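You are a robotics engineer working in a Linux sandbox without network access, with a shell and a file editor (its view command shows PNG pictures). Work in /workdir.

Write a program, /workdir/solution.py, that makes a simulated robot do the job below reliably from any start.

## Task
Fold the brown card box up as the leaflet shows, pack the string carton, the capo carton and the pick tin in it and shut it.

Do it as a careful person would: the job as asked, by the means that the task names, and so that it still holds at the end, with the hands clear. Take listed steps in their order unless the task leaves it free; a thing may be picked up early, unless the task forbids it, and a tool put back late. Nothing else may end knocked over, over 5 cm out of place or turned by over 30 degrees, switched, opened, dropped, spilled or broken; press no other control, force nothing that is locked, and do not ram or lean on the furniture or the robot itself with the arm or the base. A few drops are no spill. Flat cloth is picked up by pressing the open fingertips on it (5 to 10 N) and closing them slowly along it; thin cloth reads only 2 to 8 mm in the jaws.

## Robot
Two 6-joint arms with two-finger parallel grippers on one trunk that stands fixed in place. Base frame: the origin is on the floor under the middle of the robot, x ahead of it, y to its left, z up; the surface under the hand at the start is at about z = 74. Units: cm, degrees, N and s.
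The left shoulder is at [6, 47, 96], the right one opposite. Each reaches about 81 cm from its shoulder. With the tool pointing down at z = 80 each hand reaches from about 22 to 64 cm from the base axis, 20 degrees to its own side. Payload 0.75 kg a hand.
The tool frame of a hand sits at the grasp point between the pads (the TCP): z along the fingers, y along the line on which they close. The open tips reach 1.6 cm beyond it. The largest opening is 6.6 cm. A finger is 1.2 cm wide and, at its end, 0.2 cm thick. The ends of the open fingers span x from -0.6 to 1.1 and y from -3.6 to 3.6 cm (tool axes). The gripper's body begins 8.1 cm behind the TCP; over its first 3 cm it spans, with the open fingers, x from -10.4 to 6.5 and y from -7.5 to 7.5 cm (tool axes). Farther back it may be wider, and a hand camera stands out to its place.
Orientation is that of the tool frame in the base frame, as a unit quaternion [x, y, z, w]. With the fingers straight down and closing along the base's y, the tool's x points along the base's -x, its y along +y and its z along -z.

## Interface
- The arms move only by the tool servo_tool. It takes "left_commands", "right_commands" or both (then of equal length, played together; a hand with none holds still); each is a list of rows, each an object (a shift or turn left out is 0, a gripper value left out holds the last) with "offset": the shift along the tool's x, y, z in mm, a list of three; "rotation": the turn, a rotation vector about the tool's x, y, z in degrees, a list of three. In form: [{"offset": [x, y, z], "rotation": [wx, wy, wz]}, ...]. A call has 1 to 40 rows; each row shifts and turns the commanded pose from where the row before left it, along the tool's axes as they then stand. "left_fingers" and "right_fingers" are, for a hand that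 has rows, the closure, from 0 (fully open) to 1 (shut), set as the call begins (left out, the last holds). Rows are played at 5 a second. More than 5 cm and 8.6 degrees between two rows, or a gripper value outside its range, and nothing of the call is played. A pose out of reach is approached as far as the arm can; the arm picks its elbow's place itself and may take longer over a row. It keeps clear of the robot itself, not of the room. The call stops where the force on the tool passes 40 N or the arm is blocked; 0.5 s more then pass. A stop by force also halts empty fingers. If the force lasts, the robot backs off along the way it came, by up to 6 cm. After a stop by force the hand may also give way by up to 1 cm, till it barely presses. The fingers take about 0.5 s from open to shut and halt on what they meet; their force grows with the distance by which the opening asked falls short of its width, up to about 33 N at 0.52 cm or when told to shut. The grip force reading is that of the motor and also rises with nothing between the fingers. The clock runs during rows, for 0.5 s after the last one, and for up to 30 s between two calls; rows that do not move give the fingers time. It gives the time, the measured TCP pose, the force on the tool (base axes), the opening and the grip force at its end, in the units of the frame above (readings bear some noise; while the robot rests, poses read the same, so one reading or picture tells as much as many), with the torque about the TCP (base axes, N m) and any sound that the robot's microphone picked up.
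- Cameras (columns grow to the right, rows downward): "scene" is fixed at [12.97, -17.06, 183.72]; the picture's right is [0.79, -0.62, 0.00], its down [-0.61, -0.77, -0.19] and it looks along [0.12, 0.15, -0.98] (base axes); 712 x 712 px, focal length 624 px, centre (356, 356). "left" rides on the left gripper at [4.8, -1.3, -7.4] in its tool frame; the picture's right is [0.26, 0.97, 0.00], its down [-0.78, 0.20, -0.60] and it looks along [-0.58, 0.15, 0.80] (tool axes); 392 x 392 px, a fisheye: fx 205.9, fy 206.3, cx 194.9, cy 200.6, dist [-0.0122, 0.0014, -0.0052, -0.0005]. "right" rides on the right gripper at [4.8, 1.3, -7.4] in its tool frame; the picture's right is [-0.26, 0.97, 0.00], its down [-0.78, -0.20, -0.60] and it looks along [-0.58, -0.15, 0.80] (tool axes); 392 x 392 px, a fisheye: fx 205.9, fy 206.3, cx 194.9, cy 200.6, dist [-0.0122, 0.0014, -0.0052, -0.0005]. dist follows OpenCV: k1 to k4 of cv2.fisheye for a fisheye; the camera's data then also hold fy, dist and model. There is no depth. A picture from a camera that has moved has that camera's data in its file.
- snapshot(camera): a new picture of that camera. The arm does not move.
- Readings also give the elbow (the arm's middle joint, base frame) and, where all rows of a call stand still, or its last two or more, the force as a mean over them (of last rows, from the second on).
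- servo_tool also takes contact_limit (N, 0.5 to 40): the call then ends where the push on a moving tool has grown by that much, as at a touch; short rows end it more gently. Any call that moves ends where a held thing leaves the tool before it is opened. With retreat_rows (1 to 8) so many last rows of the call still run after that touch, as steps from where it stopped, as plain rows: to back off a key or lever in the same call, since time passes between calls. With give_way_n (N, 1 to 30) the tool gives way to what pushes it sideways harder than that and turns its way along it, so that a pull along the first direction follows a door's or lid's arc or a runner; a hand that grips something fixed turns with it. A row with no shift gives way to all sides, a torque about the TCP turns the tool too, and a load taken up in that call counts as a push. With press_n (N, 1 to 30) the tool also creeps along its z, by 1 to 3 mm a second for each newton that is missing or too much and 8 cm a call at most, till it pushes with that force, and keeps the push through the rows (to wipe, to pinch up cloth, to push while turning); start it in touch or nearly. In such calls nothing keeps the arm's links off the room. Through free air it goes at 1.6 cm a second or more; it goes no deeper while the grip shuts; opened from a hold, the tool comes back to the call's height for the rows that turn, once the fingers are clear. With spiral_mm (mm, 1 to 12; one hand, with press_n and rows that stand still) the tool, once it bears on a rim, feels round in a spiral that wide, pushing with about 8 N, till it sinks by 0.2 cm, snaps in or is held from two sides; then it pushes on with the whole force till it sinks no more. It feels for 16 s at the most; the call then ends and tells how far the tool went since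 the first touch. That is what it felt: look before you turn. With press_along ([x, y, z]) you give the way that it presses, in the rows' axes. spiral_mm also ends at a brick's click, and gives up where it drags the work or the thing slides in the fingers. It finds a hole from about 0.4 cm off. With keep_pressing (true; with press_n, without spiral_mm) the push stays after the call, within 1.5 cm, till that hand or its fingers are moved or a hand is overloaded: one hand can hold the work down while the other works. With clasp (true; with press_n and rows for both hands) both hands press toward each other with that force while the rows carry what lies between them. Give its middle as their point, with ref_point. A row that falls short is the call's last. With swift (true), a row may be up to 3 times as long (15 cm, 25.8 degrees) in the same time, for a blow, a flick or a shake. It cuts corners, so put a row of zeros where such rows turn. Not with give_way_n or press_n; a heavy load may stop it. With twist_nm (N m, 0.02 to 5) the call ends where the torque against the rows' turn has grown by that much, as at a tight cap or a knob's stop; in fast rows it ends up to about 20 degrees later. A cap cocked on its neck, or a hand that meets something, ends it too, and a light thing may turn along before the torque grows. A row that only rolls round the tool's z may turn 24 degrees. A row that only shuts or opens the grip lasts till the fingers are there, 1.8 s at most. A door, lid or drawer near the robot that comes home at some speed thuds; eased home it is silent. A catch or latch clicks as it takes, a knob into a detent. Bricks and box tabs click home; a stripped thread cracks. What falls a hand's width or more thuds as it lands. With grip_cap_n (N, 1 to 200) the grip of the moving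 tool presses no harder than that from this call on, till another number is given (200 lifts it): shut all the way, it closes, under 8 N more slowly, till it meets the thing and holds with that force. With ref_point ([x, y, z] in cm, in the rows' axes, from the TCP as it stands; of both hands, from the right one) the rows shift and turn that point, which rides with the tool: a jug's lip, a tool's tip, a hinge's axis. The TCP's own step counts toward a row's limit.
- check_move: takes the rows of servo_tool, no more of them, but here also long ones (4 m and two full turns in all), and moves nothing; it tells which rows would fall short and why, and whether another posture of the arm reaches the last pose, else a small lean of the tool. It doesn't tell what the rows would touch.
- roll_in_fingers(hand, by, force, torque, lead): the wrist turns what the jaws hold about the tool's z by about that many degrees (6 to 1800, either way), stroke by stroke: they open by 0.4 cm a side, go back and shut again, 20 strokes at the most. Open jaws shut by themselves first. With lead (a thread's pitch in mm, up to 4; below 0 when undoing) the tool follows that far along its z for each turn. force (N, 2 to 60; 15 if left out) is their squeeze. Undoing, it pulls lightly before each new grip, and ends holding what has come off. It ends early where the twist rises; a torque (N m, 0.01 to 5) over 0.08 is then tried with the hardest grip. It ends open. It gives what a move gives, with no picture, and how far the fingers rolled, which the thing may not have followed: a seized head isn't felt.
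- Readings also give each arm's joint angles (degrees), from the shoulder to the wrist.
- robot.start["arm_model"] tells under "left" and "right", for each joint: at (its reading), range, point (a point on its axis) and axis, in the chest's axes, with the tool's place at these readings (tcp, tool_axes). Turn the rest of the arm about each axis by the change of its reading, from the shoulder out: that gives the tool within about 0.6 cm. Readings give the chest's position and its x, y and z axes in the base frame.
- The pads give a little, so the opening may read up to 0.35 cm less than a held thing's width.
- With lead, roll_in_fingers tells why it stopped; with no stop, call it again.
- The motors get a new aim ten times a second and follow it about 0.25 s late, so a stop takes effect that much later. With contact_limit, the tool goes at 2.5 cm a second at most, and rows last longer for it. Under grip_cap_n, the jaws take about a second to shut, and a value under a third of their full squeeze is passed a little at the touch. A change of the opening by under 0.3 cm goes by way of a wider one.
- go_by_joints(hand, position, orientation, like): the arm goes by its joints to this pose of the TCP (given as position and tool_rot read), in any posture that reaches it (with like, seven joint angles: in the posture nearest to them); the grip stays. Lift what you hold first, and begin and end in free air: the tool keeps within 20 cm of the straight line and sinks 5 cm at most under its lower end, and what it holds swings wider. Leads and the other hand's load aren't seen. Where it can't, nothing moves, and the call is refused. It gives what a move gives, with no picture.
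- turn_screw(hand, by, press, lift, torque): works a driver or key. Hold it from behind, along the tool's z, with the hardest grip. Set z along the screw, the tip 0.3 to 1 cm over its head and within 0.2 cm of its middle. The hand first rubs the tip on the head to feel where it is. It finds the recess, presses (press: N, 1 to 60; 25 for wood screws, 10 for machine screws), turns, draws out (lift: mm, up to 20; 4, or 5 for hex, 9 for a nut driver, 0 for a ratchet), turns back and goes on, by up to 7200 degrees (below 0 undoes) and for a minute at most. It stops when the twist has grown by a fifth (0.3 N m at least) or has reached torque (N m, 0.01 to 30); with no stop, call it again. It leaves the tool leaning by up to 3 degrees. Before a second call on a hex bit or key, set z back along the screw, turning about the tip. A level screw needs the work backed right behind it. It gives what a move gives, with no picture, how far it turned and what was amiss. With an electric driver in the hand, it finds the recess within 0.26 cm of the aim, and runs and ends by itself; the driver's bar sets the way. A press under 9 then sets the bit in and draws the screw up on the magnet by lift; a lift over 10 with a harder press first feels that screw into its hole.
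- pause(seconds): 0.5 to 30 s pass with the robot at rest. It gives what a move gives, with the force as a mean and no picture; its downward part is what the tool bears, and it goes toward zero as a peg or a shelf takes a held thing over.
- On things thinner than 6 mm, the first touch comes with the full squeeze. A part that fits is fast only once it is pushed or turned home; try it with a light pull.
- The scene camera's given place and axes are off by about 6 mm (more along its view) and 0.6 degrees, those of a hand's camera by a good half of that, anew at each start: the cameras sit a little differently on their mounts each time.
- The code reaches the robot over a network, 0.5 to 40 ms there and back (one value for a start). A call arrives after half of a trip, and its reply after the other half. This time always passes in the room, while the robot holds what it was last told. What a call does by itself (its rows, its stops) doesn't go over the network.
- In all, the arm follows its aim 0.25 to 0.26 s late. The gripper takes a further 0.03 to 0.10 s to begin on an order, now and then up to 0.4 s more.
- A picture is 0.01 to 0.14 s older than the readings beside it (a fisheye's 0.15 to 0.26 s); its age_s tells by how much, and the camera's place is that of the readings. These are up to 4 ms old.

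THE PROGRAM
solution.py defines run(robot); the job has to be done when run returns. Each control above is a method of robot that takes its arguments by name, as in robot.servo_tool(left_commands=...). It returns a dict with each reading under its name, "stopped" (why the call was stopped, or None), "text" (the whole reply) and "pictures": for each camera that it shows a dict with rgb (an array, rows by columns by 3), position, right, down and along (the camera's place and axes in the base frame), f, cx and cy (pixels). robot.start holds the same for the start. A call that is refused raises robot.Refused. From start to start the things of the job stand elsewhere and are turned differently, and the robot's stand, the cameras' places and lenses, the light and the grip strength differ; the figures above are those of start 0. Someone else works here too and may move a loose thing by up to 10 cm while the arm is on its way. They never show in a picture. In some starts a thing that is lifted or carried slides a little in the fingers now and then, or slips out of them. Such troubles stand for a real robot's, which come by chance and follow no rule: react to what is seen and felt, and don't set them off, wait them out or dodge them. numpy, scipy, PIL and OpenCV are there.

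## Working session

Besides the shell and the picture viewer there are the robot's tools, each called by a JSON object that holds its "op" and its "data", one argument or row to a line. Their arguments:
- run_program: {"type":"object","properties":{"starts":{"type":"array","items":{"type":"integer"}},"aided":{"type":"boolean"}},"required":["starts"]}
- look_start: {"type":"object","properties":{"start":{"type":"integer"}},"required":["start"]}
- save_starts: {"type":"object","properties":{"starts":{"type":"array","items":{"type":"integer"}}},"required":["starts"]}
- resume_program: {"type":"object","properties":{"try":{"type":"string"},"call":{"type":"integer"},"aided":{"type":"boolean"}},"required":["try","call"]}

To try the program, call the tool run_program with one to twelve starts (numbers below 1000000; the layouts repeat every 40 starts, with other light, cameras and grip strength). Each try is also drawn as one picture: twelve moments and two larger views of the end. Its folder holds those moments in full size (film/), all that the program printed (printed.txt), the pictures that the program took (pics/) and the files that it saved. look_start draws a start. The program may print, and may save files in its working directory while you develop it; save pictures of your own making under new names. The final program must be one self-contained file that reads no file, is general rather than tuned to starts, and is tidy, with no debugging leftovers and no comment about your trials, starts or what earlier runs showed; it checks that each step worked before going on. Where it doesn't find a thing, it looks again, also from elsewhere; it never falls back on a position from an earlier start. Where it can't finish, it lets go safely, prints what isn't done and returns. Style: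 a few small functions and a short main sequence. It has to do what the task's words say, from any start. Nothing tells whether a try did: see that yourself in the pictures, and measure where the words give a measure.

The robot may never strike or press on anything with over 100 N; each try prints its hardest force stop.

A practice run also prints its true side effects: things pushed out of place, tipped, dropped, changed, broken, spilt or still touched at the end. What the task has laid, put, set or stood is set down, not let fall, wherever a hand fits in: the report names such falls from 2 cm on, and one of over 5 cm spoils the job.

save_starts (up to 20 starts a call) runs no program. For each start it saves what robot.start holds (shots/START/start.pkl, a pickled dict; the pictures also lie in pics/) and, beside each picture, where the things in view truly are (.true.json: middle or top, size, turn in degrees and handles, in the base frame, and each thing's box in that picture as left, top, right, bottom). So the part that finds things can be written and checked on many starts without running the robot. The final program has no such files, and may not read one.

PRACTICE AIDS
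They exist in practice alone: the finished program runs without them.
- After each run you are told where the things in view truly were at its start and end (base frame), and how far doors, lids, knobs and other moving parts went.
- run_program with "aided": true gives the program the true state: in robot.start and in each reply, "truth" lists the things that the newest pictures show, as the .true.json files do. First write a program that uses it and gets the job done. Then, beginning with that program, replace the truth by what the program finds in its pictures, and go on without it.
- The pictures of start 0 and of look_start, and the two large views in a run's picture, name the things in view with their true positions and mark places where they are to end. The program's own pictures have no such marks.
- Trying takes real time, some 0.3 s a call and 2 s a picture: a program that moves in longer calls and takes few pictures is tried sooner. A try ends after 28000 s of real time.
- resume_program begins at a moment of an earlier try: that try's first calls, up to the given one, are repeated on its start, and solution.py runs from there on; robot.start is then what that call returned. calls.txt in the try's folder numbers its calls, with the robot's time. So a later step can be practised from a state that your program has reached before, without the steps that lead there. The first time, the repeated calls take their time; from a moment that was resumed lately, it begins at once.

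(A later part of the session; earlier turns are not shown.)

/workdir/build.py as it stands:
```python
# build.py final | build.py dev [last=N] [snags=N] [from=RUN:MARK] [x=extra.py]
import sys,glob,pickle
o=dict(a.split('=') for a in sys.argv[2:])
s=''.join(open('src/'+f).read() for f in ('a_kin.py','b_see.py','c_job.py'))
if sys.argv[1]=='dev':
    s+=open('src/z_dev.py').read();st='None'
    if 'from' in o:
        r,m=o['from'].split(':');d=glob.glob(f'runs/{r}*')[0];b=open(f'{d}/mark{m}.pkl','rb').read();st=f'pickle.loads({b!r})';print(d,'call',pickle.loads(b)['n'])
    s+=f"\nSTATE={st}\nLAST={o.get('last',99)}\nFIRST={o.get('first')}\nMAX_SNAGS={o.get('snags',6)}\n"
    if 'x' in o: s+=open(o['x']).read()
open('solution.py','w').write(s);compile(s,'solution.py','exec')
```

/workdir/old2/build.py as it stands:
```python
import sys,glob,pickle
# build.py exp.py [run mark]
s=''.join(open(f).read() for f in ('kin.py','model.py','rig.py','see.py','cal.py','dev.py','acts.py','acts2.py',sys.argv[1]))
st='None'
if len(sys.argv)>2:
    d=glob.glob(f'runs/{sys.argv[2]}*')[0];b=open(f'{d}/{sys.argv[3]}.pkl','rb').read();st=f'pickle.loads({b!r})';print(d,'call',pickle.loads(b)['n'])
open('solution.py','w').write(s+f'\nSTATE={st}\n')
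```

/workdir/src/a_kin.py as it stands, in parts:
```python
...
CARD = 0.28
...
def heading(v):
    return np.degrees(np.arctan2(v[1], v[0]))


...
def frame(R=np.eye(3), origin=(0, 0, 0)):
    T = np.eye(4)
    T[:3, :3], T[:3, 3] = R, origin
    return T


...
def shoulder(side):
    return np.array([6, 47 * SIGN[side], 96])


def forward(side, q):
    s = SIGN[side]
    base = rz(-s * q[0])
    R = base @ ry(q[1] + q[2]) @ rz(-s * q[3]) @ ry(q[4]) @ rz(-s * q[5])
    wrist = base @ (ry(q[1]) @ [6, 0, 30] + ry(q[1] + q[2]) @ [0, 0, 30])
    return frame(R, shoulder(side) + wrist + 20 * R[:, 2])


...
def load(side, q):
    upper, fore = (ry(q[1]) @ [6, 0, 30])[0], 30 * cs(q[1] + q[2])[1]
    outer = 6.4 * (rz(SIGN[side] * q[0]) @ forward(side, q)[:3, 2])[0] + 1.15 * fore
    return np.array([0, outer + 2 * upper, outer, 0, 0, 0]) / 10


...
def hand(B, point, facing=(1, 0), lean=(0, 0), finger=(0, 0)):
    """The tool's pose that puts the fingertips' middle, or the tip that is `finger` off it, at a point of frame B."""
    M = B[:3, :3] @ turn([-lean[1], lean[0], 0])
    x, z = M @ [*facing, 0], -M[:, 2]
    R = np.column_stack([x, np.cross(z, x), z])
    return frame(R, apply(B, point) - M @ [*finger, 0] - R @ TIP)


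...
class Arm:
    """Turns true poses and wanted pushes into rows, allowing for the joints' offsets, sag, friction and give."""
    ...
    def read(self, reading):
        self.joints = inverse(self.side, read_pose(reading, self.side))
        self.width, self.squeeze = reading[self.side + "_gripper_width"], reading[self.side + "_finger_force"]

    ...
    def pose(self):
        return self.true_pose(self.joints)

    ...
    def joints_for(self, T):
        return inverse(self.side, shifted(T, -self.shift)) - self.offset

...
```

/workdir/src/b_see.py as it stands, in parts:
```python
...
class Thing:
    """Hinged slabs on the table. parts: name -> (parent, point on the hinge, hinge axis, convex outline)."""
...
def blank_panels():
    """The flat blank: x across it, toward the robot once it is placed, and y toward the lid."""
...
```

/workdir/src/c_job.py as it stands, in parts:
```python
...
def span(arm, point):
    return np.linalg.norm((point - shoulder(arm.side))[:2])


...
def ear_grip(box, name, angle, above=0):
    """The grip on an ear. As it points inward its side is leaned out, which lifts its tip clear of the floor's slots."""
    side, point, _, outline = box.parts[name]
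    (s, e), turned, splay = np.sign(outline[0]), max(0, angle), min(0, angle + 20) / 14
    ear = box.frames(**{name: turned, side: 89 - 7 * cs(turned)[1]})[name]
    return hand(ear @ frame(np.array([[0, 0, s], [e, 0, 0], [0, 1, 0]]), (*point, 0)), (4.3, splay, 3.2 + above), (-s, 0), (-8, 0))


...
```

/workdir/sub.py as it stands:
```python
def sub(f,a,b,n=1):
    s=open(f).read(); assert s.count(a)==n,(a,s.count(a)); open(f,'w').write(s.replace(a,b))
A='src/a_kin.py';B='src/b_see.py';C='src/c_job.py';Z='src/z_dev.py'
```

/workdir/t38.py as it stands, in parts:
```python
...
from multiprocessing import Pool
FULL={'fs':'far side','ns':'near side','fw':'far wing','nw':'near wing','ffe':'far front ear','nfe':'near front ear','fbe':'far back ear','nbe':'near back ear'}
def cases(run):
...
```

```bash
cd /workdir && cp old2/solution_093.py solution.py; cat runs/096_start182/brief.txt | cut -c1-200; sed -n '/^--- 4/,$p' runs/096_start182/log.txt | cut -c1-220
```

```text
DONE 0 calibrate call 48 t89 real60
[ 0.6   0.5  -0.25 -4.52  3.87 -1.79] [0.01 0.07 0.08] [-0.99 -0.57 -0.42  5.57  1.3   0.6 ] [ 0.06 -0.14 -0.18]
DONE 1 make_room call 66 t126 real83
117 LOOK gauge:1224 n=482 moved[-0.64 -0.25  1.58] err[-0.61  0.57  0.17] fs 86.4/85.8 cpu0.8 
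DONE 2 fold_up far side call 117 t218 real161
165 LOOK gauge:1224 n=478 moved[-0.13 -0.08 -0.15] err[-0.64  0.68  0.15] ns 92.6/91.2 cpu1.0 
DONE 3 fold_up near side call 165 t313 real235
174 LOOK turn_ear:1244 n=411 moved[ 0.06  0.01 -0.16] err[-0.62  0.65  0.14] ffe -13.8/-11.6 cpu1.0 
  ! 181 stopped in row 22 (left hand): the force on the tool passed its limit at 40 N (the readings are from after the stop); the commanded pose is now the measured one
  SNAG 182 Snag('stopped in row 22 (left hand): the force on the tool passed its limit at 40 N (the readings are from after the stop); the commanded pose is now  ['fold_ears:1269', 'turn_ear:1251', 'm
203 LOOK turn_ear:1244 n=406 moved[ 0.11  0.06 -0.22] err[-0.56  0.62  0.43] ffe 59.3/51.6 cpu1.4 
216 LOOK turn_ear:1244 n=358 moved[-0.05 -0.    0.22] err[-0.62  0.62  0.65] nfe -35.2/-33.9 cpu1.0 
DONE 4 fold_ears front call 226 t438 real351
END fbe=-12 fs=82 nfe=89 ns=83 ffe=87 nbe=-34
--- 4 fold_ears front
166 withdraw:654 L[11.55 -27.74 23.94][10.91 -21.18 23.92] e[-0.07 -0.16 0.07] F[-6 4 1] w6.59/0  
168 LOOK shift_box:843 n=468 moved[-0.04 -0.03  0.16] err[-0.68  0.65  0.31] cpu1.1 
169 hold:1113 R[0.01 17.48 1.09] e[0.02 -0.02 -0.05] F[-1 -1 2] w0.02/0  
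170 press:331 R[0.12 17.49 0.23] e[0.12 -0.01 0.09] F[2 4 12] w0.02/0  
171 press:334 R[0.11 17.49 0.22] e[-0.01 0.  -0.01] F[2 4 21] w0.02/0  
172 turn_ear:1243 L[-13.03 -12.7  8.02][-6.44 -12.7  8.18] e[0.05 -0.08 -0.1] F[9 -6 0] w6.59/0  
174 LOOK turn_ear:1244 n=411 moved[ 0.06  0.01 -0.16] err[-0.62  0.65  0.14] ffe -13.8/-11.6 cpu1.0 
175 turn_ear:1246 L[-12.97 -12.7  8.02][-6.38 -12.68  8.17] e[0.11 -0.08 -0.1] F[8 -4 0] w6.59/0  
176 turn_ear:1247 L[-12.93 -12.61  2.93][-6.34 -12.66  3.06] e[0.07 -0.03 -0.2] F[-4 2 2] w6.59/0  
177 settle:328 L[-12.95 -12.79  3.09][-6.36 -12.73  3.25] e[0.03 -0.14 -0.03] F[10 -8 0] w6.59/0  
178 settle:328 L[-13.24 -12.66  3.24][-6.65 -12.65  3.3] e[-0.23 -0.04 0.07] F[-14 10 -4] w6.59/0  
179 settle:328 L[-12.94 -12.61  3.15][-6.35 -12.6  3.27] e[0.06 -0.  0.01] F[-15 10 -2] w6.59/0  
180 turn_ear:1249 L[-9.6 -12.59  3.31] e[0.11 0.01 0.11] F[-5 3 0] w0.18/20  fs=90 ffe=0
  ! 181 stopped in row 22 (left hand): the force on the tool passed its limit at 40 N (the readings are from after the stop); the commanded pose is now the measured one
182 resume:275 R[0.11 17.41 0.24] e[-0.02 -0.08 0.01] F[-3 -4 9] w0.02/0  fs=82 lid=2 ffe=95 box(39.0,1.1,175,2)
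182 turn_ear:1251 L[-5.7 -8.09 4.54] e[0.23 -0.23 -0.88] F[-17 11 -3] w0.23/20  
  SNAG 182 Snag('stopped in row 22 (left hand): the force on the tool passed its limit at 40 N (the readings are from after the stop); the commanded pose is now  ['fold_ears:1269', 'turn_ear:1251', 'move:290']
183 release:297 L[-5.58 -8.3  3.85] e[0.13 -0.21 -0.69] F[-17 11 -3] w0.21/20  lid=0 box(39.0,1.1,175,0)
184 release:298 L[-5.2 -11.53  3.91][-5.88 -4.99 3.86] e[0.16 -0.18 -0.66] F[-13  9 -2] w6.58/0  ffe=60
185 back_off:1535 L[-5.44 -11.65  7.64][-6.04 -5.1  7.64] e[0.35 -0.07 -0.17] F[16 -10  0] w6.58/0  ffe=52
186 back_off:1535 L[-5.44 -11.9  11.17][-5.95 -5.34 11.18] e[0.57 -0.19 -0.4] F[15 -10  0] w6.58/0  
187 release:297 R[0.23 17.51 0.25] e[0.08 0.08 0.01] F[-3 -3 0] w0.02/0   box(38.9,1.1,175,0)
188 release:298 R[0.22 17.5  0.25] e[0.07 0.07 0.01] F[-3 -3 0] w0.02/0  
189 back_off:1535 R[0.39 17.95 3.92] e[0.16 0.03 -0.29] F[-5 -5 -5] w0.02/0  
190 back_off:1535 R[0.56 18.41 7.72] e[0.17 0.04 -0.16] F[0 0 -4] w0.02/0  
191 back_off:1535 R[0.72 18.89 11.54] e[0.18 0.06 -0.14] F[1 0 -4] w0.02/0  
192 back_off:1538 L[11.98 -27.71 23.84][11.38 -21.16 23.89] e[0.36 -0.12 0.] F[-5 4 1] w6.58/0  
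194 back_off:1538 R[5.72 29.19 24.05] e[-0.1 -0.21 0.19] F[-3 -5 0] w0.02/0  
197 LOOK shift_box:843 n=437 moved[-0.55  0.    1.51] err[-0.67  0.56  0.65] cpu1.0 
198 hold:1113 R[-0.03 17.43 1.13] e[-0.03 -0.08 -0.01] F[0 0 2] w0.02/0  
199 press:331 R[0.04 17.4  0.24] e[0.04 -0.1  0.1] F[0 2 14] w0.02/1  
200 press:334 R[0.02 17.42 0.23] e[-0.01 0.02 -0.01] F[0 1 21] w0.02/0  
201 turn_ear:1243 L[-12.99 -12.48  8.][-6.41 -12.49  8.15] e[0.09 0.12 -0.12] F[13 -9 1] w6.58/0  
203 LOOK turn_ear:1244 n=406 moved[ 0.11  0.06 -0.22] err[-0.56  0.62  0.43] ffe 59.3/51.6 cpu1.4 
204 turn_ear:1246 L[-8.58 -13.23  8.21][-5.21 -7.59 8.62] e[0.09 0.1 -0.18] F[14 -10  0] w6.58/0  
205 turn_ear:1247 L[-7.73 -13.55  1.91][-4.41 -7.88 2.31] e[0.28 -0.2 -1.54] F[-9 7 -2] w6.58/0  
206 settle:328 L[-8.41 -13.12  4.5][-5.08 -7.46 4.93] e[-0.36 0.2  1.1] F[-9 6 -3] w6.58/0  
207 settle:328 L[-8.05 -13.32  3.4][-4.72 -7.66 3.81] e[-0.01 0.01 -0.02] F[1 -1 2] w6.58/0  
208 turn_ear:1249 L[-6.21 -10.69  3.09] e[0.16 -0.17 -0.55] F[-5 3 2] w0.22/19  ffe=60
210 turn_ear:1251 L[-7.75 -4.56 3.3] e[0.13 -0.04 -0.03] F[-15  9 -3] w0.26/20  ffe=149 box(38.9,1.1,175,1)
211 turn_ear:1253 L[-5.71 -8.35 3.66] e[0.13 -0.03 -0.1] F[-17 12 -4] w0.21/19  lid=1 ffe=90
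212 turn_ear:1254 L[-5.7 -9.6  3.85][-5.7 -7.09 3.84] e[0.14 -0.03 0.07] F[-16 12 -3] w2.51/0  lid=0 ffe=87 box(38.9,1.1,175,0)
213 rise:339 L[-5.73 -9.73 8.93][-5.73 -7.22 8.91] e[-0.03 -0.12 0.08] F[1 -1 -3] w2.51/0  
214 turn_ear:1243 L[13.15 -12.63  8.25][6.54 -12.61  8.39] e[0.06 -0.02 0.12] F[-5 6 -3] w6.61/0  
216 LOOK turn_ear:1244 n=358 moved[-0.05 -0.    0.22] err[-0.62  0.62  0.65] nfe -35.2/-33.9 cpu1.0 
217 turn_ear:1246 L[14.24 -12.6  8.23][7.63 -12.57  8.38] e[0.06 0.02 0.12] F[-6 7 -2] w6.61/0  
218 turn_ear:1247 L[13.24 -12.76  3.22][6.63 -12.76  3.34] e[0.23 -0.15 0.08] F[5 -6 1] w6.61/0  
219 settle:328 L[13.05 -12.53  3.15][6.44 -12.52  3.24] e[0.03 0.08 -0.01] F[5 -5 2] w6.61/0  
220 turn_ear:1249 L[9.66 -12.47  3.16] e[-0.06 0.14 -0.04] F[2 -1 4] w0.23/21  nfe=0 ns=90
222 turn_ear:1251 L[7.77 -4.8  3.3] e[-0.11 -0.27 -0.04] F[4 -7 4] w0.23/20  nfe=152 ns=88
223 turn_ear:1253 L[5.92 -8.37 3.76] e[0.07 -0.05 -0.] F[-6 7 -3] w0.20/20  nfe=90 ns=83
224 turn_ear:1254 L[5.86 -9.63 3.8][5.87 -7.11 3.8] e[0.02 -0.05 0.03] F[-4 6 -3] w2.52/0  nfe=89
225 rise:339 L[5.77 -9.73 8.7][5.77 -7.21 8.68] e[-0.09 -0.1 -0.11] F[0 0 -5] w2.52/0  
226 rise:339 R[0.23 17.61 2.07] e[0.17 0.15 -0.16] F[0 0 -4] w0.02/0   box(38.8,1.0,175,0)
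DONE 4 fold_ears front call 226 t438 real351
END fbe=-12 fs=82 nfe=89 ns=83 ffe=87 nbe=-34
```

```bash
cd /workdir && sed -n 1,7p src/c_job.py; sed -n 88,109p src/c_job.py; sed -n 189,229p src/c_job.py; sed -n 1,18p src/a_kin.py; sed -n 106,166p src/a_kin.py; grep -n "shift_box" src/c_job.py
```

```text
# ---------------------------------------------------------------- keeping track

STATIONS = {"close": (34.7, 3, 174), "middle": (38.7, 1.8, 174), "turned": (38, 0.5, 186)}




def span(arm, point):
    return np.linalg.norm((point - shoulder(arm.side))[:2])


def strain(arm, point):
    """How far a point lies outside the part of the table on which the arm works well upright."""
    return max(0, 31 - point[0], 25 - span(arm, point), span(arm, point) - 55)


def easiest(arm, poses, rows):
    spots = [(x, y, CARD / 2) for y in rows for x in (3, 0, 6, -3, -6)]
    return min(spots, key=lambda spot: sum(strain(arm, apply(T, spot)) for T in poses))


# ---------------------------------------------------------------- calibrating on the flat blank

VIEWS = [(31, 12, 92, 180, (0, 0)), (36, 24, 86, 110, (0, 0)), (38, 12, 88, 70, (0, 25)), (42, 12, 90, 10, (10, 0)),
         (36, -2, 90, 100, (0, 25)), (36, -4, 90, 250, (0, 10)), (38, 8, 88, 200, (0, -22)), (32, 4, 86, 170, (-15, 15))]


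# ---------------------------------------------------------------- moving things about

def drag(job, paths, force):
    """Slides pressed fingertips along their paths, with what lies under them. The one that goes farther presses harder."""
    ways = {arm: apply(path[-1], TIP) - apply(arm.aim, TIP) for arm, path in paths.items()}
    longest = max(map(np.linalg.norm, ways.values()))
    pushes = {arm: force * (0.3 + 0.7 * np.linalg.norm(way) / longest) * (0.45 * unit(way) - UP) for arm, way in ways.items()}
    job.move({arm: [(T, pushes[arm]) for T in (arm.aim, *path)] for arm, path in paths.items()}, pace=0.7)


def slide_box(job, goal):
    box = job.box
    pins = {arm: job.at(*easiest(arm, (box.pose, goal), rows))
            for arm, rows in ((job.lead, [-4.5]), (job.rear, [26, 22, 17]))}
    job.travel({arm: shifted(T, UP) for arm, T in pins.items()}, jaws=dict.fromkeys(pins, 0))
    confirm(job, job.lead)
    job.press(pins, 6)
    for _ in range(3):
        moves = [slid(box.pose, u / 5 * slide(box.pose, goal)) @ np.linalg.inv(box.pose) for u in range(1, 6)]
        drag(job, {arm: [M @ arm.aim for M in moves] for arm in pins}, 13)
        box.pose = goal
        look(job, job.lead)
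        if near(box.pose, goal, 0.5, 1.5) or not near(box.pose, goal, 2, 6):
            break
    job.rise(*pins)


def shift_box(job, station):
    """Slides the box under two fingertips to where both hands reach the next fold."""
    job.withdraw()
    look(job, job.lead)
    for _ in range(4):
        if near(job.box.pose, job.station(station), 1.0, 2.5):
            return job.withdraw()
        slide_box(job, job.station(station))
    raise Snag("the box can't be slid into reach")


LOOKOUTS = [(30, 27, 98), (32, 46, 96), (44, 34, 96), (36, 12, 98)]


"""Folds a mailer box up from its flat blank, packs two cartons and a tin in it and shuts it. Units: cm, degrees, N."""
from contextlib import contextmanager, suppress
from itertools import product

import cv2
import numpy as np
from scipy.optimize import least_squares
from scipy.spatial.transform import Rotation as Rot

TABLE = 74.0
CARD = 0.28
JAW = 3.3
TIP = np.array([0.5, 0.0, 1.6])
UP = np.array([0.0, 0.0, 1.0])
SIGN = {"left": 1.0, "right": -1.0}
FAR = 44.0  # Beyond this x a hand may touch the leaflet.



SAG = np.array([0, 0.13, 0.27, 0, 0, 0])
DRAG = np.array([0.22, 0.18, 0.3, 0.15, 0.17, 0.25])
DRAG_PER_LOAD = np.array([0, 0.075, 0.045, 0, 0, 0])
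GIVE = np.array([0.75, 0.26, 0.22, 1.0, 0.42, 1.3])


def shoulder(side):
    return np.array([6, 47 * SIGN[side], 96])


def forward(side, q):
    s = SIGN[side]
    base = rz(-s * q[0])
    R = base @ ry(q[1] + q[2]) @ rz(-s * q[3]) @ ry(q[4]) @ rz(-s * q[5])
    wrist = base @ (ry(q[1]) @ [6, 0, 30] + ry(q[1] + q[2]) @ [0, 0, 30])
    return frame(R, shoulder(side) + wrist + 20 * R[:, 2])


def inverse(side, T):
    s, w = SIGN[side], T[:3, 3] - 20 * T[:3, 2] - shoulder(side)
    d, upper = np.linalg.norm(w), np.hypot(6, 30)
    a = np.degrees(np.arccos(np.clip((upper ** 2 + d * d - 900) / (2 * upper * d), -1, 1)))
    b = np.degrees(np.arccos(np.clip((900 + d * d - upper ** 2) / (60 * d), -1, 1)))
    lean = heading([w[2], np.hypot(w[0], w[1])])
    q2 = lean - a - heading([30, 6])
    M = (rz(heading(w)) @ ry(lean + b)).T @ T[:3, :3]
    return np.array([-s * heading(w), q2, lean + b - q2, -s * heading(M[:, 2]),
                     np.degrees(np.arccos(np.clip(M[2, 2], -1, 1))), -s * heading([-M[2, 0], M[2, 1]])])


def jacobian(side, q):
    T, moved = forward(side, q), [forward(side, q + step) for step in 0.01 * np.eye(6)]
    return np.array([[*(U - T)[:3, 3], *rotvec(U[:3, :3] @ T[:3, :3].T)] for U in moved]).T / 0.01


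def load(side, q):
    upper, fore = (ry(q[1]) @ [6, 0, 30])[0], 30 * cs(q[1] + q[2])[1]
    outer = 6.4 * (rz(SIGN[side] * q[0]) @ forward(side, q)[:3, 2])[0] + 1.15 * fore
    return np.array([0, outer + 2 * upper, outer, 0, 0, 0]) / 10


def attitude(side, T):
    """The tool's tilt from upright and its turn about the vertical, within the wrist's range."""
    tilt = unit(np.cross(-UP, T[:3, 2])) * np.degrees(np.arccos(np.clip(-T[2, 2], -1, 1)))
    stop = heading(T[:3, 3] - shoulder(side))
    return np.array([*tilt[:2], stop + (heading(turn(-tilt) @ T[:3, 0]) - stop) % (360 * SIGN[side])])


def between(side, A, B, u):
    a = (1 - u) * attitude(side, A) + u * attitude(side, B)
    return frame(turn([*a[:2], 0]) @ rz(a[2]) @ turn([180, 0, 0]), (1 - u) * A[:3, 3] + u * B[:3, 3])


def hand(B, point, facing=(1, 0), lean=(0, 0), finger=(0, 0)):
    """The tool's pose that puts the fingertips' middle, or the tip that is `finger` off it, at a point of frame B."""
    M = B[:3, :3] @ turn([-lean[1], lean[0], 0])
    x, z = M @ [*facing, 0], -M[:, 2]
    R = np.column_stack([x, np.cross(z, x), z])
    return frame(R, apply(B, point) - M @ [*finger, 0] - R @ TIP)

216:def shift_box(job, station):
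458:    shift_box(job, "turned")
576:    shift_box(job, station)
637:    shift_box(job, "middle")
757:    shift_box(job, "middle")
795:    shift_box(job, "turned")
```

```bash
cd /workdir && cat > t_ear.py <<'E'
import pickle,sys
exec(''.join(open('src/'+f).read() for f in ('a_kin.py','b_see.py','c_job.py')))
np.set_printoptions(precision=1,suppress=True,linewidth=200)
st=pickle.load(open('runs/096_start182/mark3.pkl','rb'))
arms=[]
for d in st['arms']:
    a=Arm.__new__(Arm);a.__dict__.update(d);arms.append(a)
box=Thing(blank_panels(),CARD,brown);box.pose=st['pose'];box.angles=st['angles']
print(box.pose[:3,3],heading(box.pose[:,0]))
for arm,names in ((arms[0],('far front ear','near front ear')),(arms[1],('far back ear','near back ear'))):
  for n in names:
    print(n)
    for ang in (0,20,40,60,80,100,120,152):
        T=ear_grip(box,n,ang);q=arm.joints_for(T);F=forward(arm.side,q);w=F[:3,3]-20*F[:3,2]-shoulder(arm.side)
        print(' ',ang,T[:3,3],'span %.1f'%span(arm,T[:3,3]),'wrist %.2f'%np.linalg.norm(w),q)
E
python3 t_ear.py; grep -h "turn_ear:12[0-9][0-9] " runs/0[89]*/log.txt 2>/dev/null | wc -l; grep -l "force on the tool" runs/0[6-9]*/brief.txt | wc -l;  grep -h -A1 "force on the tool passed" runs/0[6-9]*/brief.txt | grep SNAG | sed 's/.*\[//' | sed 's/:[0-9]*//g' | sort | uniq -c
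```

```text
[38.8  1.7 74.1] 174.14979437713694
far front ear
  0 [49.7 12.5 78.9] span 55.6 wrist 57.51 [ 39.9  57.6  48.   -1.6  75.7 -52.2]
  20 [48.6 12.4 78.9] span 54.9 wrist 58.16 [ 39.5  59.7  43.9   1.7  81.6 -33.7]
  40 [47.7 11.9 79.1] span 54.5 wrist 58.79 [ 39.3  62.   39.4   5.4  86.8 -14.5]
  60 [46.9 11.  79.2] span 54.5 wrist 59.32 [39.2 64.2 34.9  8.9 90.6  5.3]
  80 [46.4  9.9 79.3] span 54.9 wrist 59.68 [39.3 66.1 31.2 12.1 92.4 25.6]
  100 [46.3  8.6 79.3] span 55.7 wrist 59.84 [39.5 67.  29.4 14.5 91.7 46. ]
  120 [46.5  7.4 79.2] span 56.7 wrist 59.77 [39.8 66.6 30.2 15.7 88.4 66.1]
  152 [47.6  5.9 79. ] span 58.4 wrist 59.23 [40.5 63.8 35.7 15.  79.  97.8]
near front ear
  0 [30.4 15.5 79. ] span 39.9 wrist 41.73 [ 54.7  28.7 104.3  -3.   48.6 146.2]
  20 [31.7 15.1 79.1] span 41.0 wrist 41.54 [ 55.2  28.5 104.8  -8.1  45.2 130.5]
  40 [32.8 14.2 79.3] span 42.4 wrist 41.54 [ 55.9  28.5 104.8 -12.5  42.  114.6]
  60 [33.6 12.9 79.4] span 43.9 wrist 41.74 [ 56.6  28.7 104.2 -15.4  39.   97.6]
  80 [33.9 11.3 79.6] span 45.3 wrist 42.11 [ 57.3  29.2 103.3 -16.2  36.5  78.9]
  100 [33.7  9.7 79.6] span 46.4 wrist 42.60 [ 57.8  29.9 102.  -14.3  34.7  58. ]
  120 [33.1  8.3 79.4] span 47.2 wrist 43.15 [ 58.1  30.7 100.5  -9.7  33.8  34.8]
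  152 [31.4  6.7 79.1] span 47.6 wrist 43.99 [58.1 31.9 98.2  1.2 35.4 -5.2]
far back ear
  0 [ 47.2 -11.1  78.9] span 54.6 wrist 56.98 [ 43.8  56.9  51.1 -10.2  78.4 -40.9]
  20 [ 46.2 -10.8  78.9] span 54.1 wrist 57.52 [ 43.3  58.5  48.   -6.   82.9 -22.6]
  40 [ 45.4 -10.1  79.1] span 54.0 wrist 58.07 [42.9 60.3 44.5 -1.9 86.6 -3.7]
  60 [44.8 -9.1 79.2] span 54.3 wrist 58.56 [42.7 62.  41.1  2.  89.  15.9]
  80 [44.6 -7.9 79.3] span 55.0 wrist 58.93 [42.7 63.5 38.2  5.  89.8 35.9]
  100 [44.7 -6.7 79.3] span 55.9 wrist 59.14 [42.8 64.4 36.5  7.  88.6 56.1]
  120 [45.2 -5.5 79.2] span 57.1 wrist 59.16 [43.2 64.4 36.3  7.5 85.5 76.2]
  152 [46.5 -4.3 79. ] span 58.9 wrist 58.81 [ 44.   62.9  39.2   5.3  77.7 108.4]
near back ear
  0 [ 27.8 -10.1  79. ] span 42.8 wrist 45.25 [ 62.4  34.5  94.7 -10.2  57.6 159.4]
  20 [ 29.1 -10.   79.1] span 43.6 wrist 45.19 [ 63.   34.4  94.9 -15.7  55.5 143.4]
  40 [30.4 -9.3 79.3] span 44.9 wrist 45.35 [ 63.6  34.7  94.4 -20.5  53.4 127.1]
  60 [31.4 -8.2 79.4] span 46.4 wrist 45.69 [ 64.1  35.2  93.4 -23.9  51.3 109.9]
  80 [32.  -6.8 79.6] span 47.9 wrist 46.18 [ 64.5  35.9  92.  -25.5  49.2  91.3]
  100 [32.2 -5.2 79.6] span 49.3 wrist 46.77 [ 64.8  36.8  90.3 -24.8  47.3  71. ]
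  120 [31.9 -3.7 79.4] span 50.5 wrist 47.37 [ 64.9  37.7  88.5 -21.6  45.9  49. ]
  152 [30.5 -1.8 79.1] span 51.4 wrist 48.18 [ 64.6  39.   86.  -12.5  45.4  10.9]
822
24
      1 'close_front', 'roll_over_ears', 'move']
      1 'fold_ears', 'turn_ear', 'move']
      4 'fold_up', 'prise', 'move']
      1 'fold_up', 'prise', 'prise']
      1 'fold_up', 'prise', 'roll_up']
      3 'fold_up', 'shift_box', 'slide_box']
      1 'pack', 'pack', '__enter__']
      1 'pack', 'pack', 'find']
      1 'pack', 'pack', 'logged_look']
     10 'pack', 'pack', 'shift_box']
     11 'pack', 'shift_box', 'slide_box']
      2 'shut_lid', 'tuck_flap', 'move']
      2 'shut_lid', 'tuck_flap', 'settle']
```

```bash
cd /workdir; sed -n 570,593p src/c_job.py; sed -n 748,786p src/c_job.py
```

```text
def fold_up(job, name):
    """Folds a side, a wing or the flap so far over that it springs back to the wanted angle."""
    station, spot, lean, tilt, least, wanted = FOLDS[name]
    box, arm = job.box, job.lead if "side" in name else job.rear
    shift_box(job, station)
    angle = wanted / KEEPS
    for _ in range(3):
        if box.angles[name] < 13:
            prise(job, arm, name)
        H, length = crease(box, name)
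        job.travel({arm: stance(arm, H, length + 0.8, 8, 0, JAW, tilt)}, jaws={arm: 2 * JAW})
        hold(job, job.other(arm), (*spot, CARD / 2), lean)
        confirm(job, arm)
        push_over(job, arm, name, angle, tilt)
        box.angles.update({name: wanted}, **{ear: -17 for ear, part in box.parts.items() if part[0] == name})
        gauge(job, arm, name)
        if box.angles[name] >= least:
            return
        if box.angles[name] > 0.75 * wanted:
            angle = min(168, angle + (wanted - box.angles[name]) / KEEPS)
    raise Snag(f"the {name} doesn't stay up")



def close_front(job):
    """Raises the front wall and rolls it over till its tabs click into the floor."""
    box, lead = job.box, job.lead
    job.withdraw()
    look_at_front(job, PLAIN + CREASED)
    if front_locked(job):
        return
    shift_box(job, "middle")
    job.heard = ""
    if box.angles["front"] < 8 and box.angles["inner"] < 12:
        prise(job, lead, "inner")
    job.travel({lead: astride(job, lead, 13, 9, 0)[0]}, jaws={lead: 2 * JAW})
    hold(job, job.rear, (0, 4.5, CARD / 2), 34)
    confirm(job, lead)
    if box.angles["front"] < 22:
        scoop_front(job, lead)
        job.grip(lead, 2 * JAW, wait=0.4)
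        look_at_front(job, CREASED if is_creased(box) else PLAIN)
        expect(box.angles["front"] > 22, "the front wall doesn't stay lifted")
    if not is_creased(box):
        crease_inner_wall(job, lead)
    roll_over_ears(job, lead)
    press_tabs_home(job, job.rear)
    job.release(lead)
    job.rise(lead, by=7)
    job.withdraw()
    look_at_front(job, CREASED)
    expect(front_locked(job), "the front wall's tabs aren't locked")


# ---------------------------------------------------------------- the lid

LID_STATES = [{"back": back, "lid": lid, "flap": 64}
              for back in range(0, 60, 5) for lid in range(max(0, back - 27), back + 9, 2)]
STANDING = {"back": 50, "lid": 28, "flap": 64}
TUCKED = [{"back": 88, "lid": lid, "flap": 86} for lid in (92, 80)]
```

```bash
cd /workdir && cat > t_ear2.py <<'E'
import pickle,sys,glob,re
exec(''.join(open('src/'+f).read() for f in ('a_kin.py','b_see.py','c_job.py')))
np.set_printoptions(precision=1,suppress=True,linewidth=200)
seen={}
for f in sorted(glob.glob('runs/0[6-9]*/mark3.pkl')):
    st=pickle.load(open(f,'rb'));arms=[]
    for d in st['arms']:
        a=Arm.__new__(Arm);a.__dict__.update(d);arms.append(a)
    if st['lead']!='left': arms=arms[::-1]
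    box=Thing(blank_panels(),CARD,brown);box.pose=st['pose'];box.angles=st['angles'];o=[]
    for arm,n in zip(arms,('far front ear','far back ear')):
        ws=[]
        for ang in range(0,153,19):
            T=ear_grip(box,n,ang);q=arm.joints_for(T);ws.append(q[2])
        o.append(min(ws))
    L=open(f.replace('mark3.pkl','log.txt')).read()
    Fs=[np.linalg.norm([int(x) for x in m.split()]) for m in re.findall(r'turn_ear:\d+ .* F\[([^\]]*)\]',L)]
    seen[f.split('/')[1].split('_')[1]]=(round(o[0],1),round(o[1],1),round(max(Fs+[0])),st['lead'],f.split('/')[1])
for v in sorted(seen.values()): print(*v)
E
python3 t_ear2.py
```

```text
11.2 34.2 22 left 091_start2
11.2 34.3 19 left 072_start56
11.2 36.5 20 left 073_start47
11.3 34.3 18 left 092_start82
11.5 33.0 21 left 073_start51
14.9 38.1 20 left 070_start4
15.1 33.5 19 left 082_start17
17.9 34.4 17 left 071_start35
20.1 35.7 19 left 086_start16
20.1 37.8 19 left 084_start0
20.9 35.8 21 left 073_start63
22.4 36.8 17 left 072_start29
22.7 37.9 20 left 072_start77
23.0 33.5 18 left 072_start43
24.6 32.6 19 left 092_start33
25.2 36.6 21 left 090_start136
25.4 37.0 21 left 082_start34
25.6 37.1 17 left 074_start32
25.9 35.2 16 left 071_start24
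26.0 40.7 18 left 073_start50
26.4 37.5 17 left 070_start18
26.4 39.2 18 left 086_start11
26.9 35.6 17 left 072_start67
27.3 36.1 16 left 082_start1
27.3 37.1 18 left 073_start57
27.7 38.0 17 left 072_start45
28.0 36.1 20 right 092_start25
28.5 33.0 18 left 073_start46
28.6 36.3 21 left 074_start36
28.7 37.3 20 left 085_start6
29.0 37.2 17 left 085_start20
29.3 34.5 18 left 070_start15
29.3 35.0 21 left 086_start3
29.3 38.9 19 left 085_start12
29.7 36.2 21 left 096_start182
29.7 38.3 18 left 071_start39
29.9 33.3 18 left 074_start30
29.9 34.8 21 left 092_start8
30.3 37.9 18 left 073_start53
30.5 37.0 20 right 091_start14
30.6 35.8 18 left 072_start41
31.6 38.3 22 left 082_start22
32.0 36.7 19 left 090_start13
32.5 37.7 16 left 074_start28
32.8 37.1 19 left 073_start49
33.0 39.0 16 left 070_start31
33.3 35.0 22 left 082_start9
33.3 36.9 17 left 072_start79
33.4 37.4 20 left 084_start10
33.7 36.4 14 left 074_start38
33.9 35.4 20 left 082_start5
34.1 36.2 17 left 073_start52
34.1 36.2 22 left 086_start7
35.1 38.0 20 left 092_start21
36.4 37.5 18 left 072_start66
36.9 38.0 17 left 073_start48
37.3 35.5 17 left 074_start19
```

```bash
cd /workdir && grep -l "(-8, 0)" runs/*/solution.py | head -3; grep -l "def ear_grip\|def ear_pose" runs/*/solution.py | head -3; for f in $(ls runs/0[2-6]*/solution.py); do grep -A6 "def ear_grip\|def ear_pose" $f | cut -c1-190 | md5sum | cut -c1-6 | tr '\n' ' '; echo $f; done | awk '$1!=p{print} {p=$1}' | while read h f; do echo "== $f"; grep -A6 "def ear_grip\|def ear_pose" $f | cut -c1-190; done | head -70; grep -n "ear" src/b_see.py | grep -v near\( | head
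```

```text
runs/050_start32/solution.py
runs/051_start32/solution.py
runs/052_start1/solution.py
runs/029_start32/solution.py
runs/030_start32/solution.py
runs/031_start32/solution.py
== runs/020_start21/solution.py
== runs/029_start32/solution.py
def ear_grip(B, name, angle, side=86, r=4.3, h=3.2):
    s, e = (1 if name[-1] == "+" else -1), (1 if name[0] == "b" else -1)
    F = B @ panel_frames({"side" + name[-1]: side, name: angle})[name]
    way = np.sign(s * B[0, 0])
    R = tool(F[:3, :3] @ [-s, 0, 0], F[:3, :3] @ [0, e * way, 0])
    return frame(R, apply(F, (s * (9.65 + h), e * (8.31 + r), 0)) - R @ TIP)
def fold_ear(rig,arm,B,name,angle=150,seconds=6):
== runs/050_start32/solution.py
def ear_grip(box, name, angle):
    s, e = np.sign(box.parts[name][3][0])
    upright = frame(np.array([[0, 0, s], [e, 0, 0], [0, 1, 0]]), (*box.parts[name][1], 0))
    return hand(box.frames(**{name: angle})[name] @ upright, (4.3, 0, 3.2), (-s, 0), (-8, 0))


def turn_ear(job, arm, name):
80:        clear = np.ones(len(points), bool)
85:                clear &= (hit @ normals.T > limits).any(1) | (start[2] * ray[:, 2] > 0)
86:        return self.part[clear], (self.rim + face * UP)[clear], points[clear], out[clear]
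147:def search(thing, picture, radius, yaws, cell=0.5):
188:    ear = [(10.02, 8.31), (14.82, 8.31), (14.82, 12.35), (13.85, 14.3), (10.02, 14.3)]
190:    for s, where in ((1, "near"), (-1, "far")):
194:            panels[f"{where} {end} ear"] = (f"{where} side", (9.65 * s, 8.31 * e), (e, 0), [(x * s, y * e) for x, y in ear])
262:            search(self, picture, 5.1, [0] if self.round else range(0, 180, 6), cell=0.3)
269:        """Tries every posture near the thing's place against several pictures."""
275:                search(self, picture, radius, range(0, 360 if tilt else 180, 8), cell=0.3)
```

```bash
cd /workdir && python3 - <<'E'
from sub import *
sub(C, '''    return hand(ear @ frame(np.array([[0, 0, s], [e, 0, 0], [0, 1, 0]]), (*point, 0)), (4.3, splay, 3.2 + above), (-s, 0), (-8, 0))
''', '''    upright = ear @ frame(np.array([[0, 0, s], [e, 0, 0], [0, 1, 0]]), (*point, 0))
    return hand(upright, (4.3, splay, 3.2 + above), (-s, 0), (-8 if "near" in name else 0, 0))
''')
E
python3 t_ear.py | grep -A8 "^far"; python3 build.py dev last=6 snags=6
```

```text
far front ear
  0 [49.7 12.7 78.9] span 55.5 wrist 55.87 [ 37.4  52.8  56.9   5.1  67.  -56.3]
  20 [48.6 12.6 79. ] span 54.7 wrist 55.77 [ 37.7  52.6  57.3   6.4  68.9 -36.3]
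  40 [47.5 12.1 79.2] span 54.3 wrist 55.94 [ 38.4  52.9  56.5   7.6  71.1 -16. ]
  60 [46.7 11.1 79.3] span 54.3 wrist 56.38 [39.4 53.9 54.3  8.6 73.5  4.8]
  80 [46.2  9.9 79.4] span 54.7 wrist 57.02 [40.5 55.6 50.9  9.1 75.9 25.9]
  100 [46.1  8.6 79.4] span 55.5 wrist 57.79 [41.5 57.9 46.3  9.2 78.1 47.1]
  120 [46.4  7.3 79.3] span 56.6 wrist 58.61 [42.5 60.7 40.8  8.8 80.1 68.3]
  152 [47.5  5.8 79.1] span 58.5 wrist 59.73 [ 43.4  65.9  30.7   7.2  82.6 101.7]
--
far back ear
  0 [ 47.2 -11.4  78.9] span 54.5 wrist 54.76 [ 41.7  51.1  62.   -4.8  67.3 -44.3]
  20 [ 46.1 -11.   79. ] span 53.9 wrist 54.75 [ 42.1  51.1  62.   -2.9  68.9 -24.6]
  40 [ 45.3 -10.3  79.2] span 53.8 wrist 55.09 [42.7 51.7 60.5 -1.3 71.2 -4.4]
  60 [44.7 -9.2 79.3] span 54.1 wrist 55.75 [43.6 53.2 57.5 -0.1 73.8 16.2]
  80 [44.4 -7.9 79.4] span 54.8 wrist 56.63 [44.5 55.4 53.   0.5 76.5 37.1]
  100 [44.6 -6.6 79.4] span 55.8 wrist 57.65 [45.3 58.3 47.2  0.6 79.3 58.3]
  120 [45.  -5.4 79.3] span 57.0 wrist 58.67 [46.  61.9 40.3 -0.1 82.  79.4]
  152 [46.4 -4.1 79.1] span 59.0 wrist 60.00 [ 46.7  68.5  27.4  -2.2  86.5 112.7]
```

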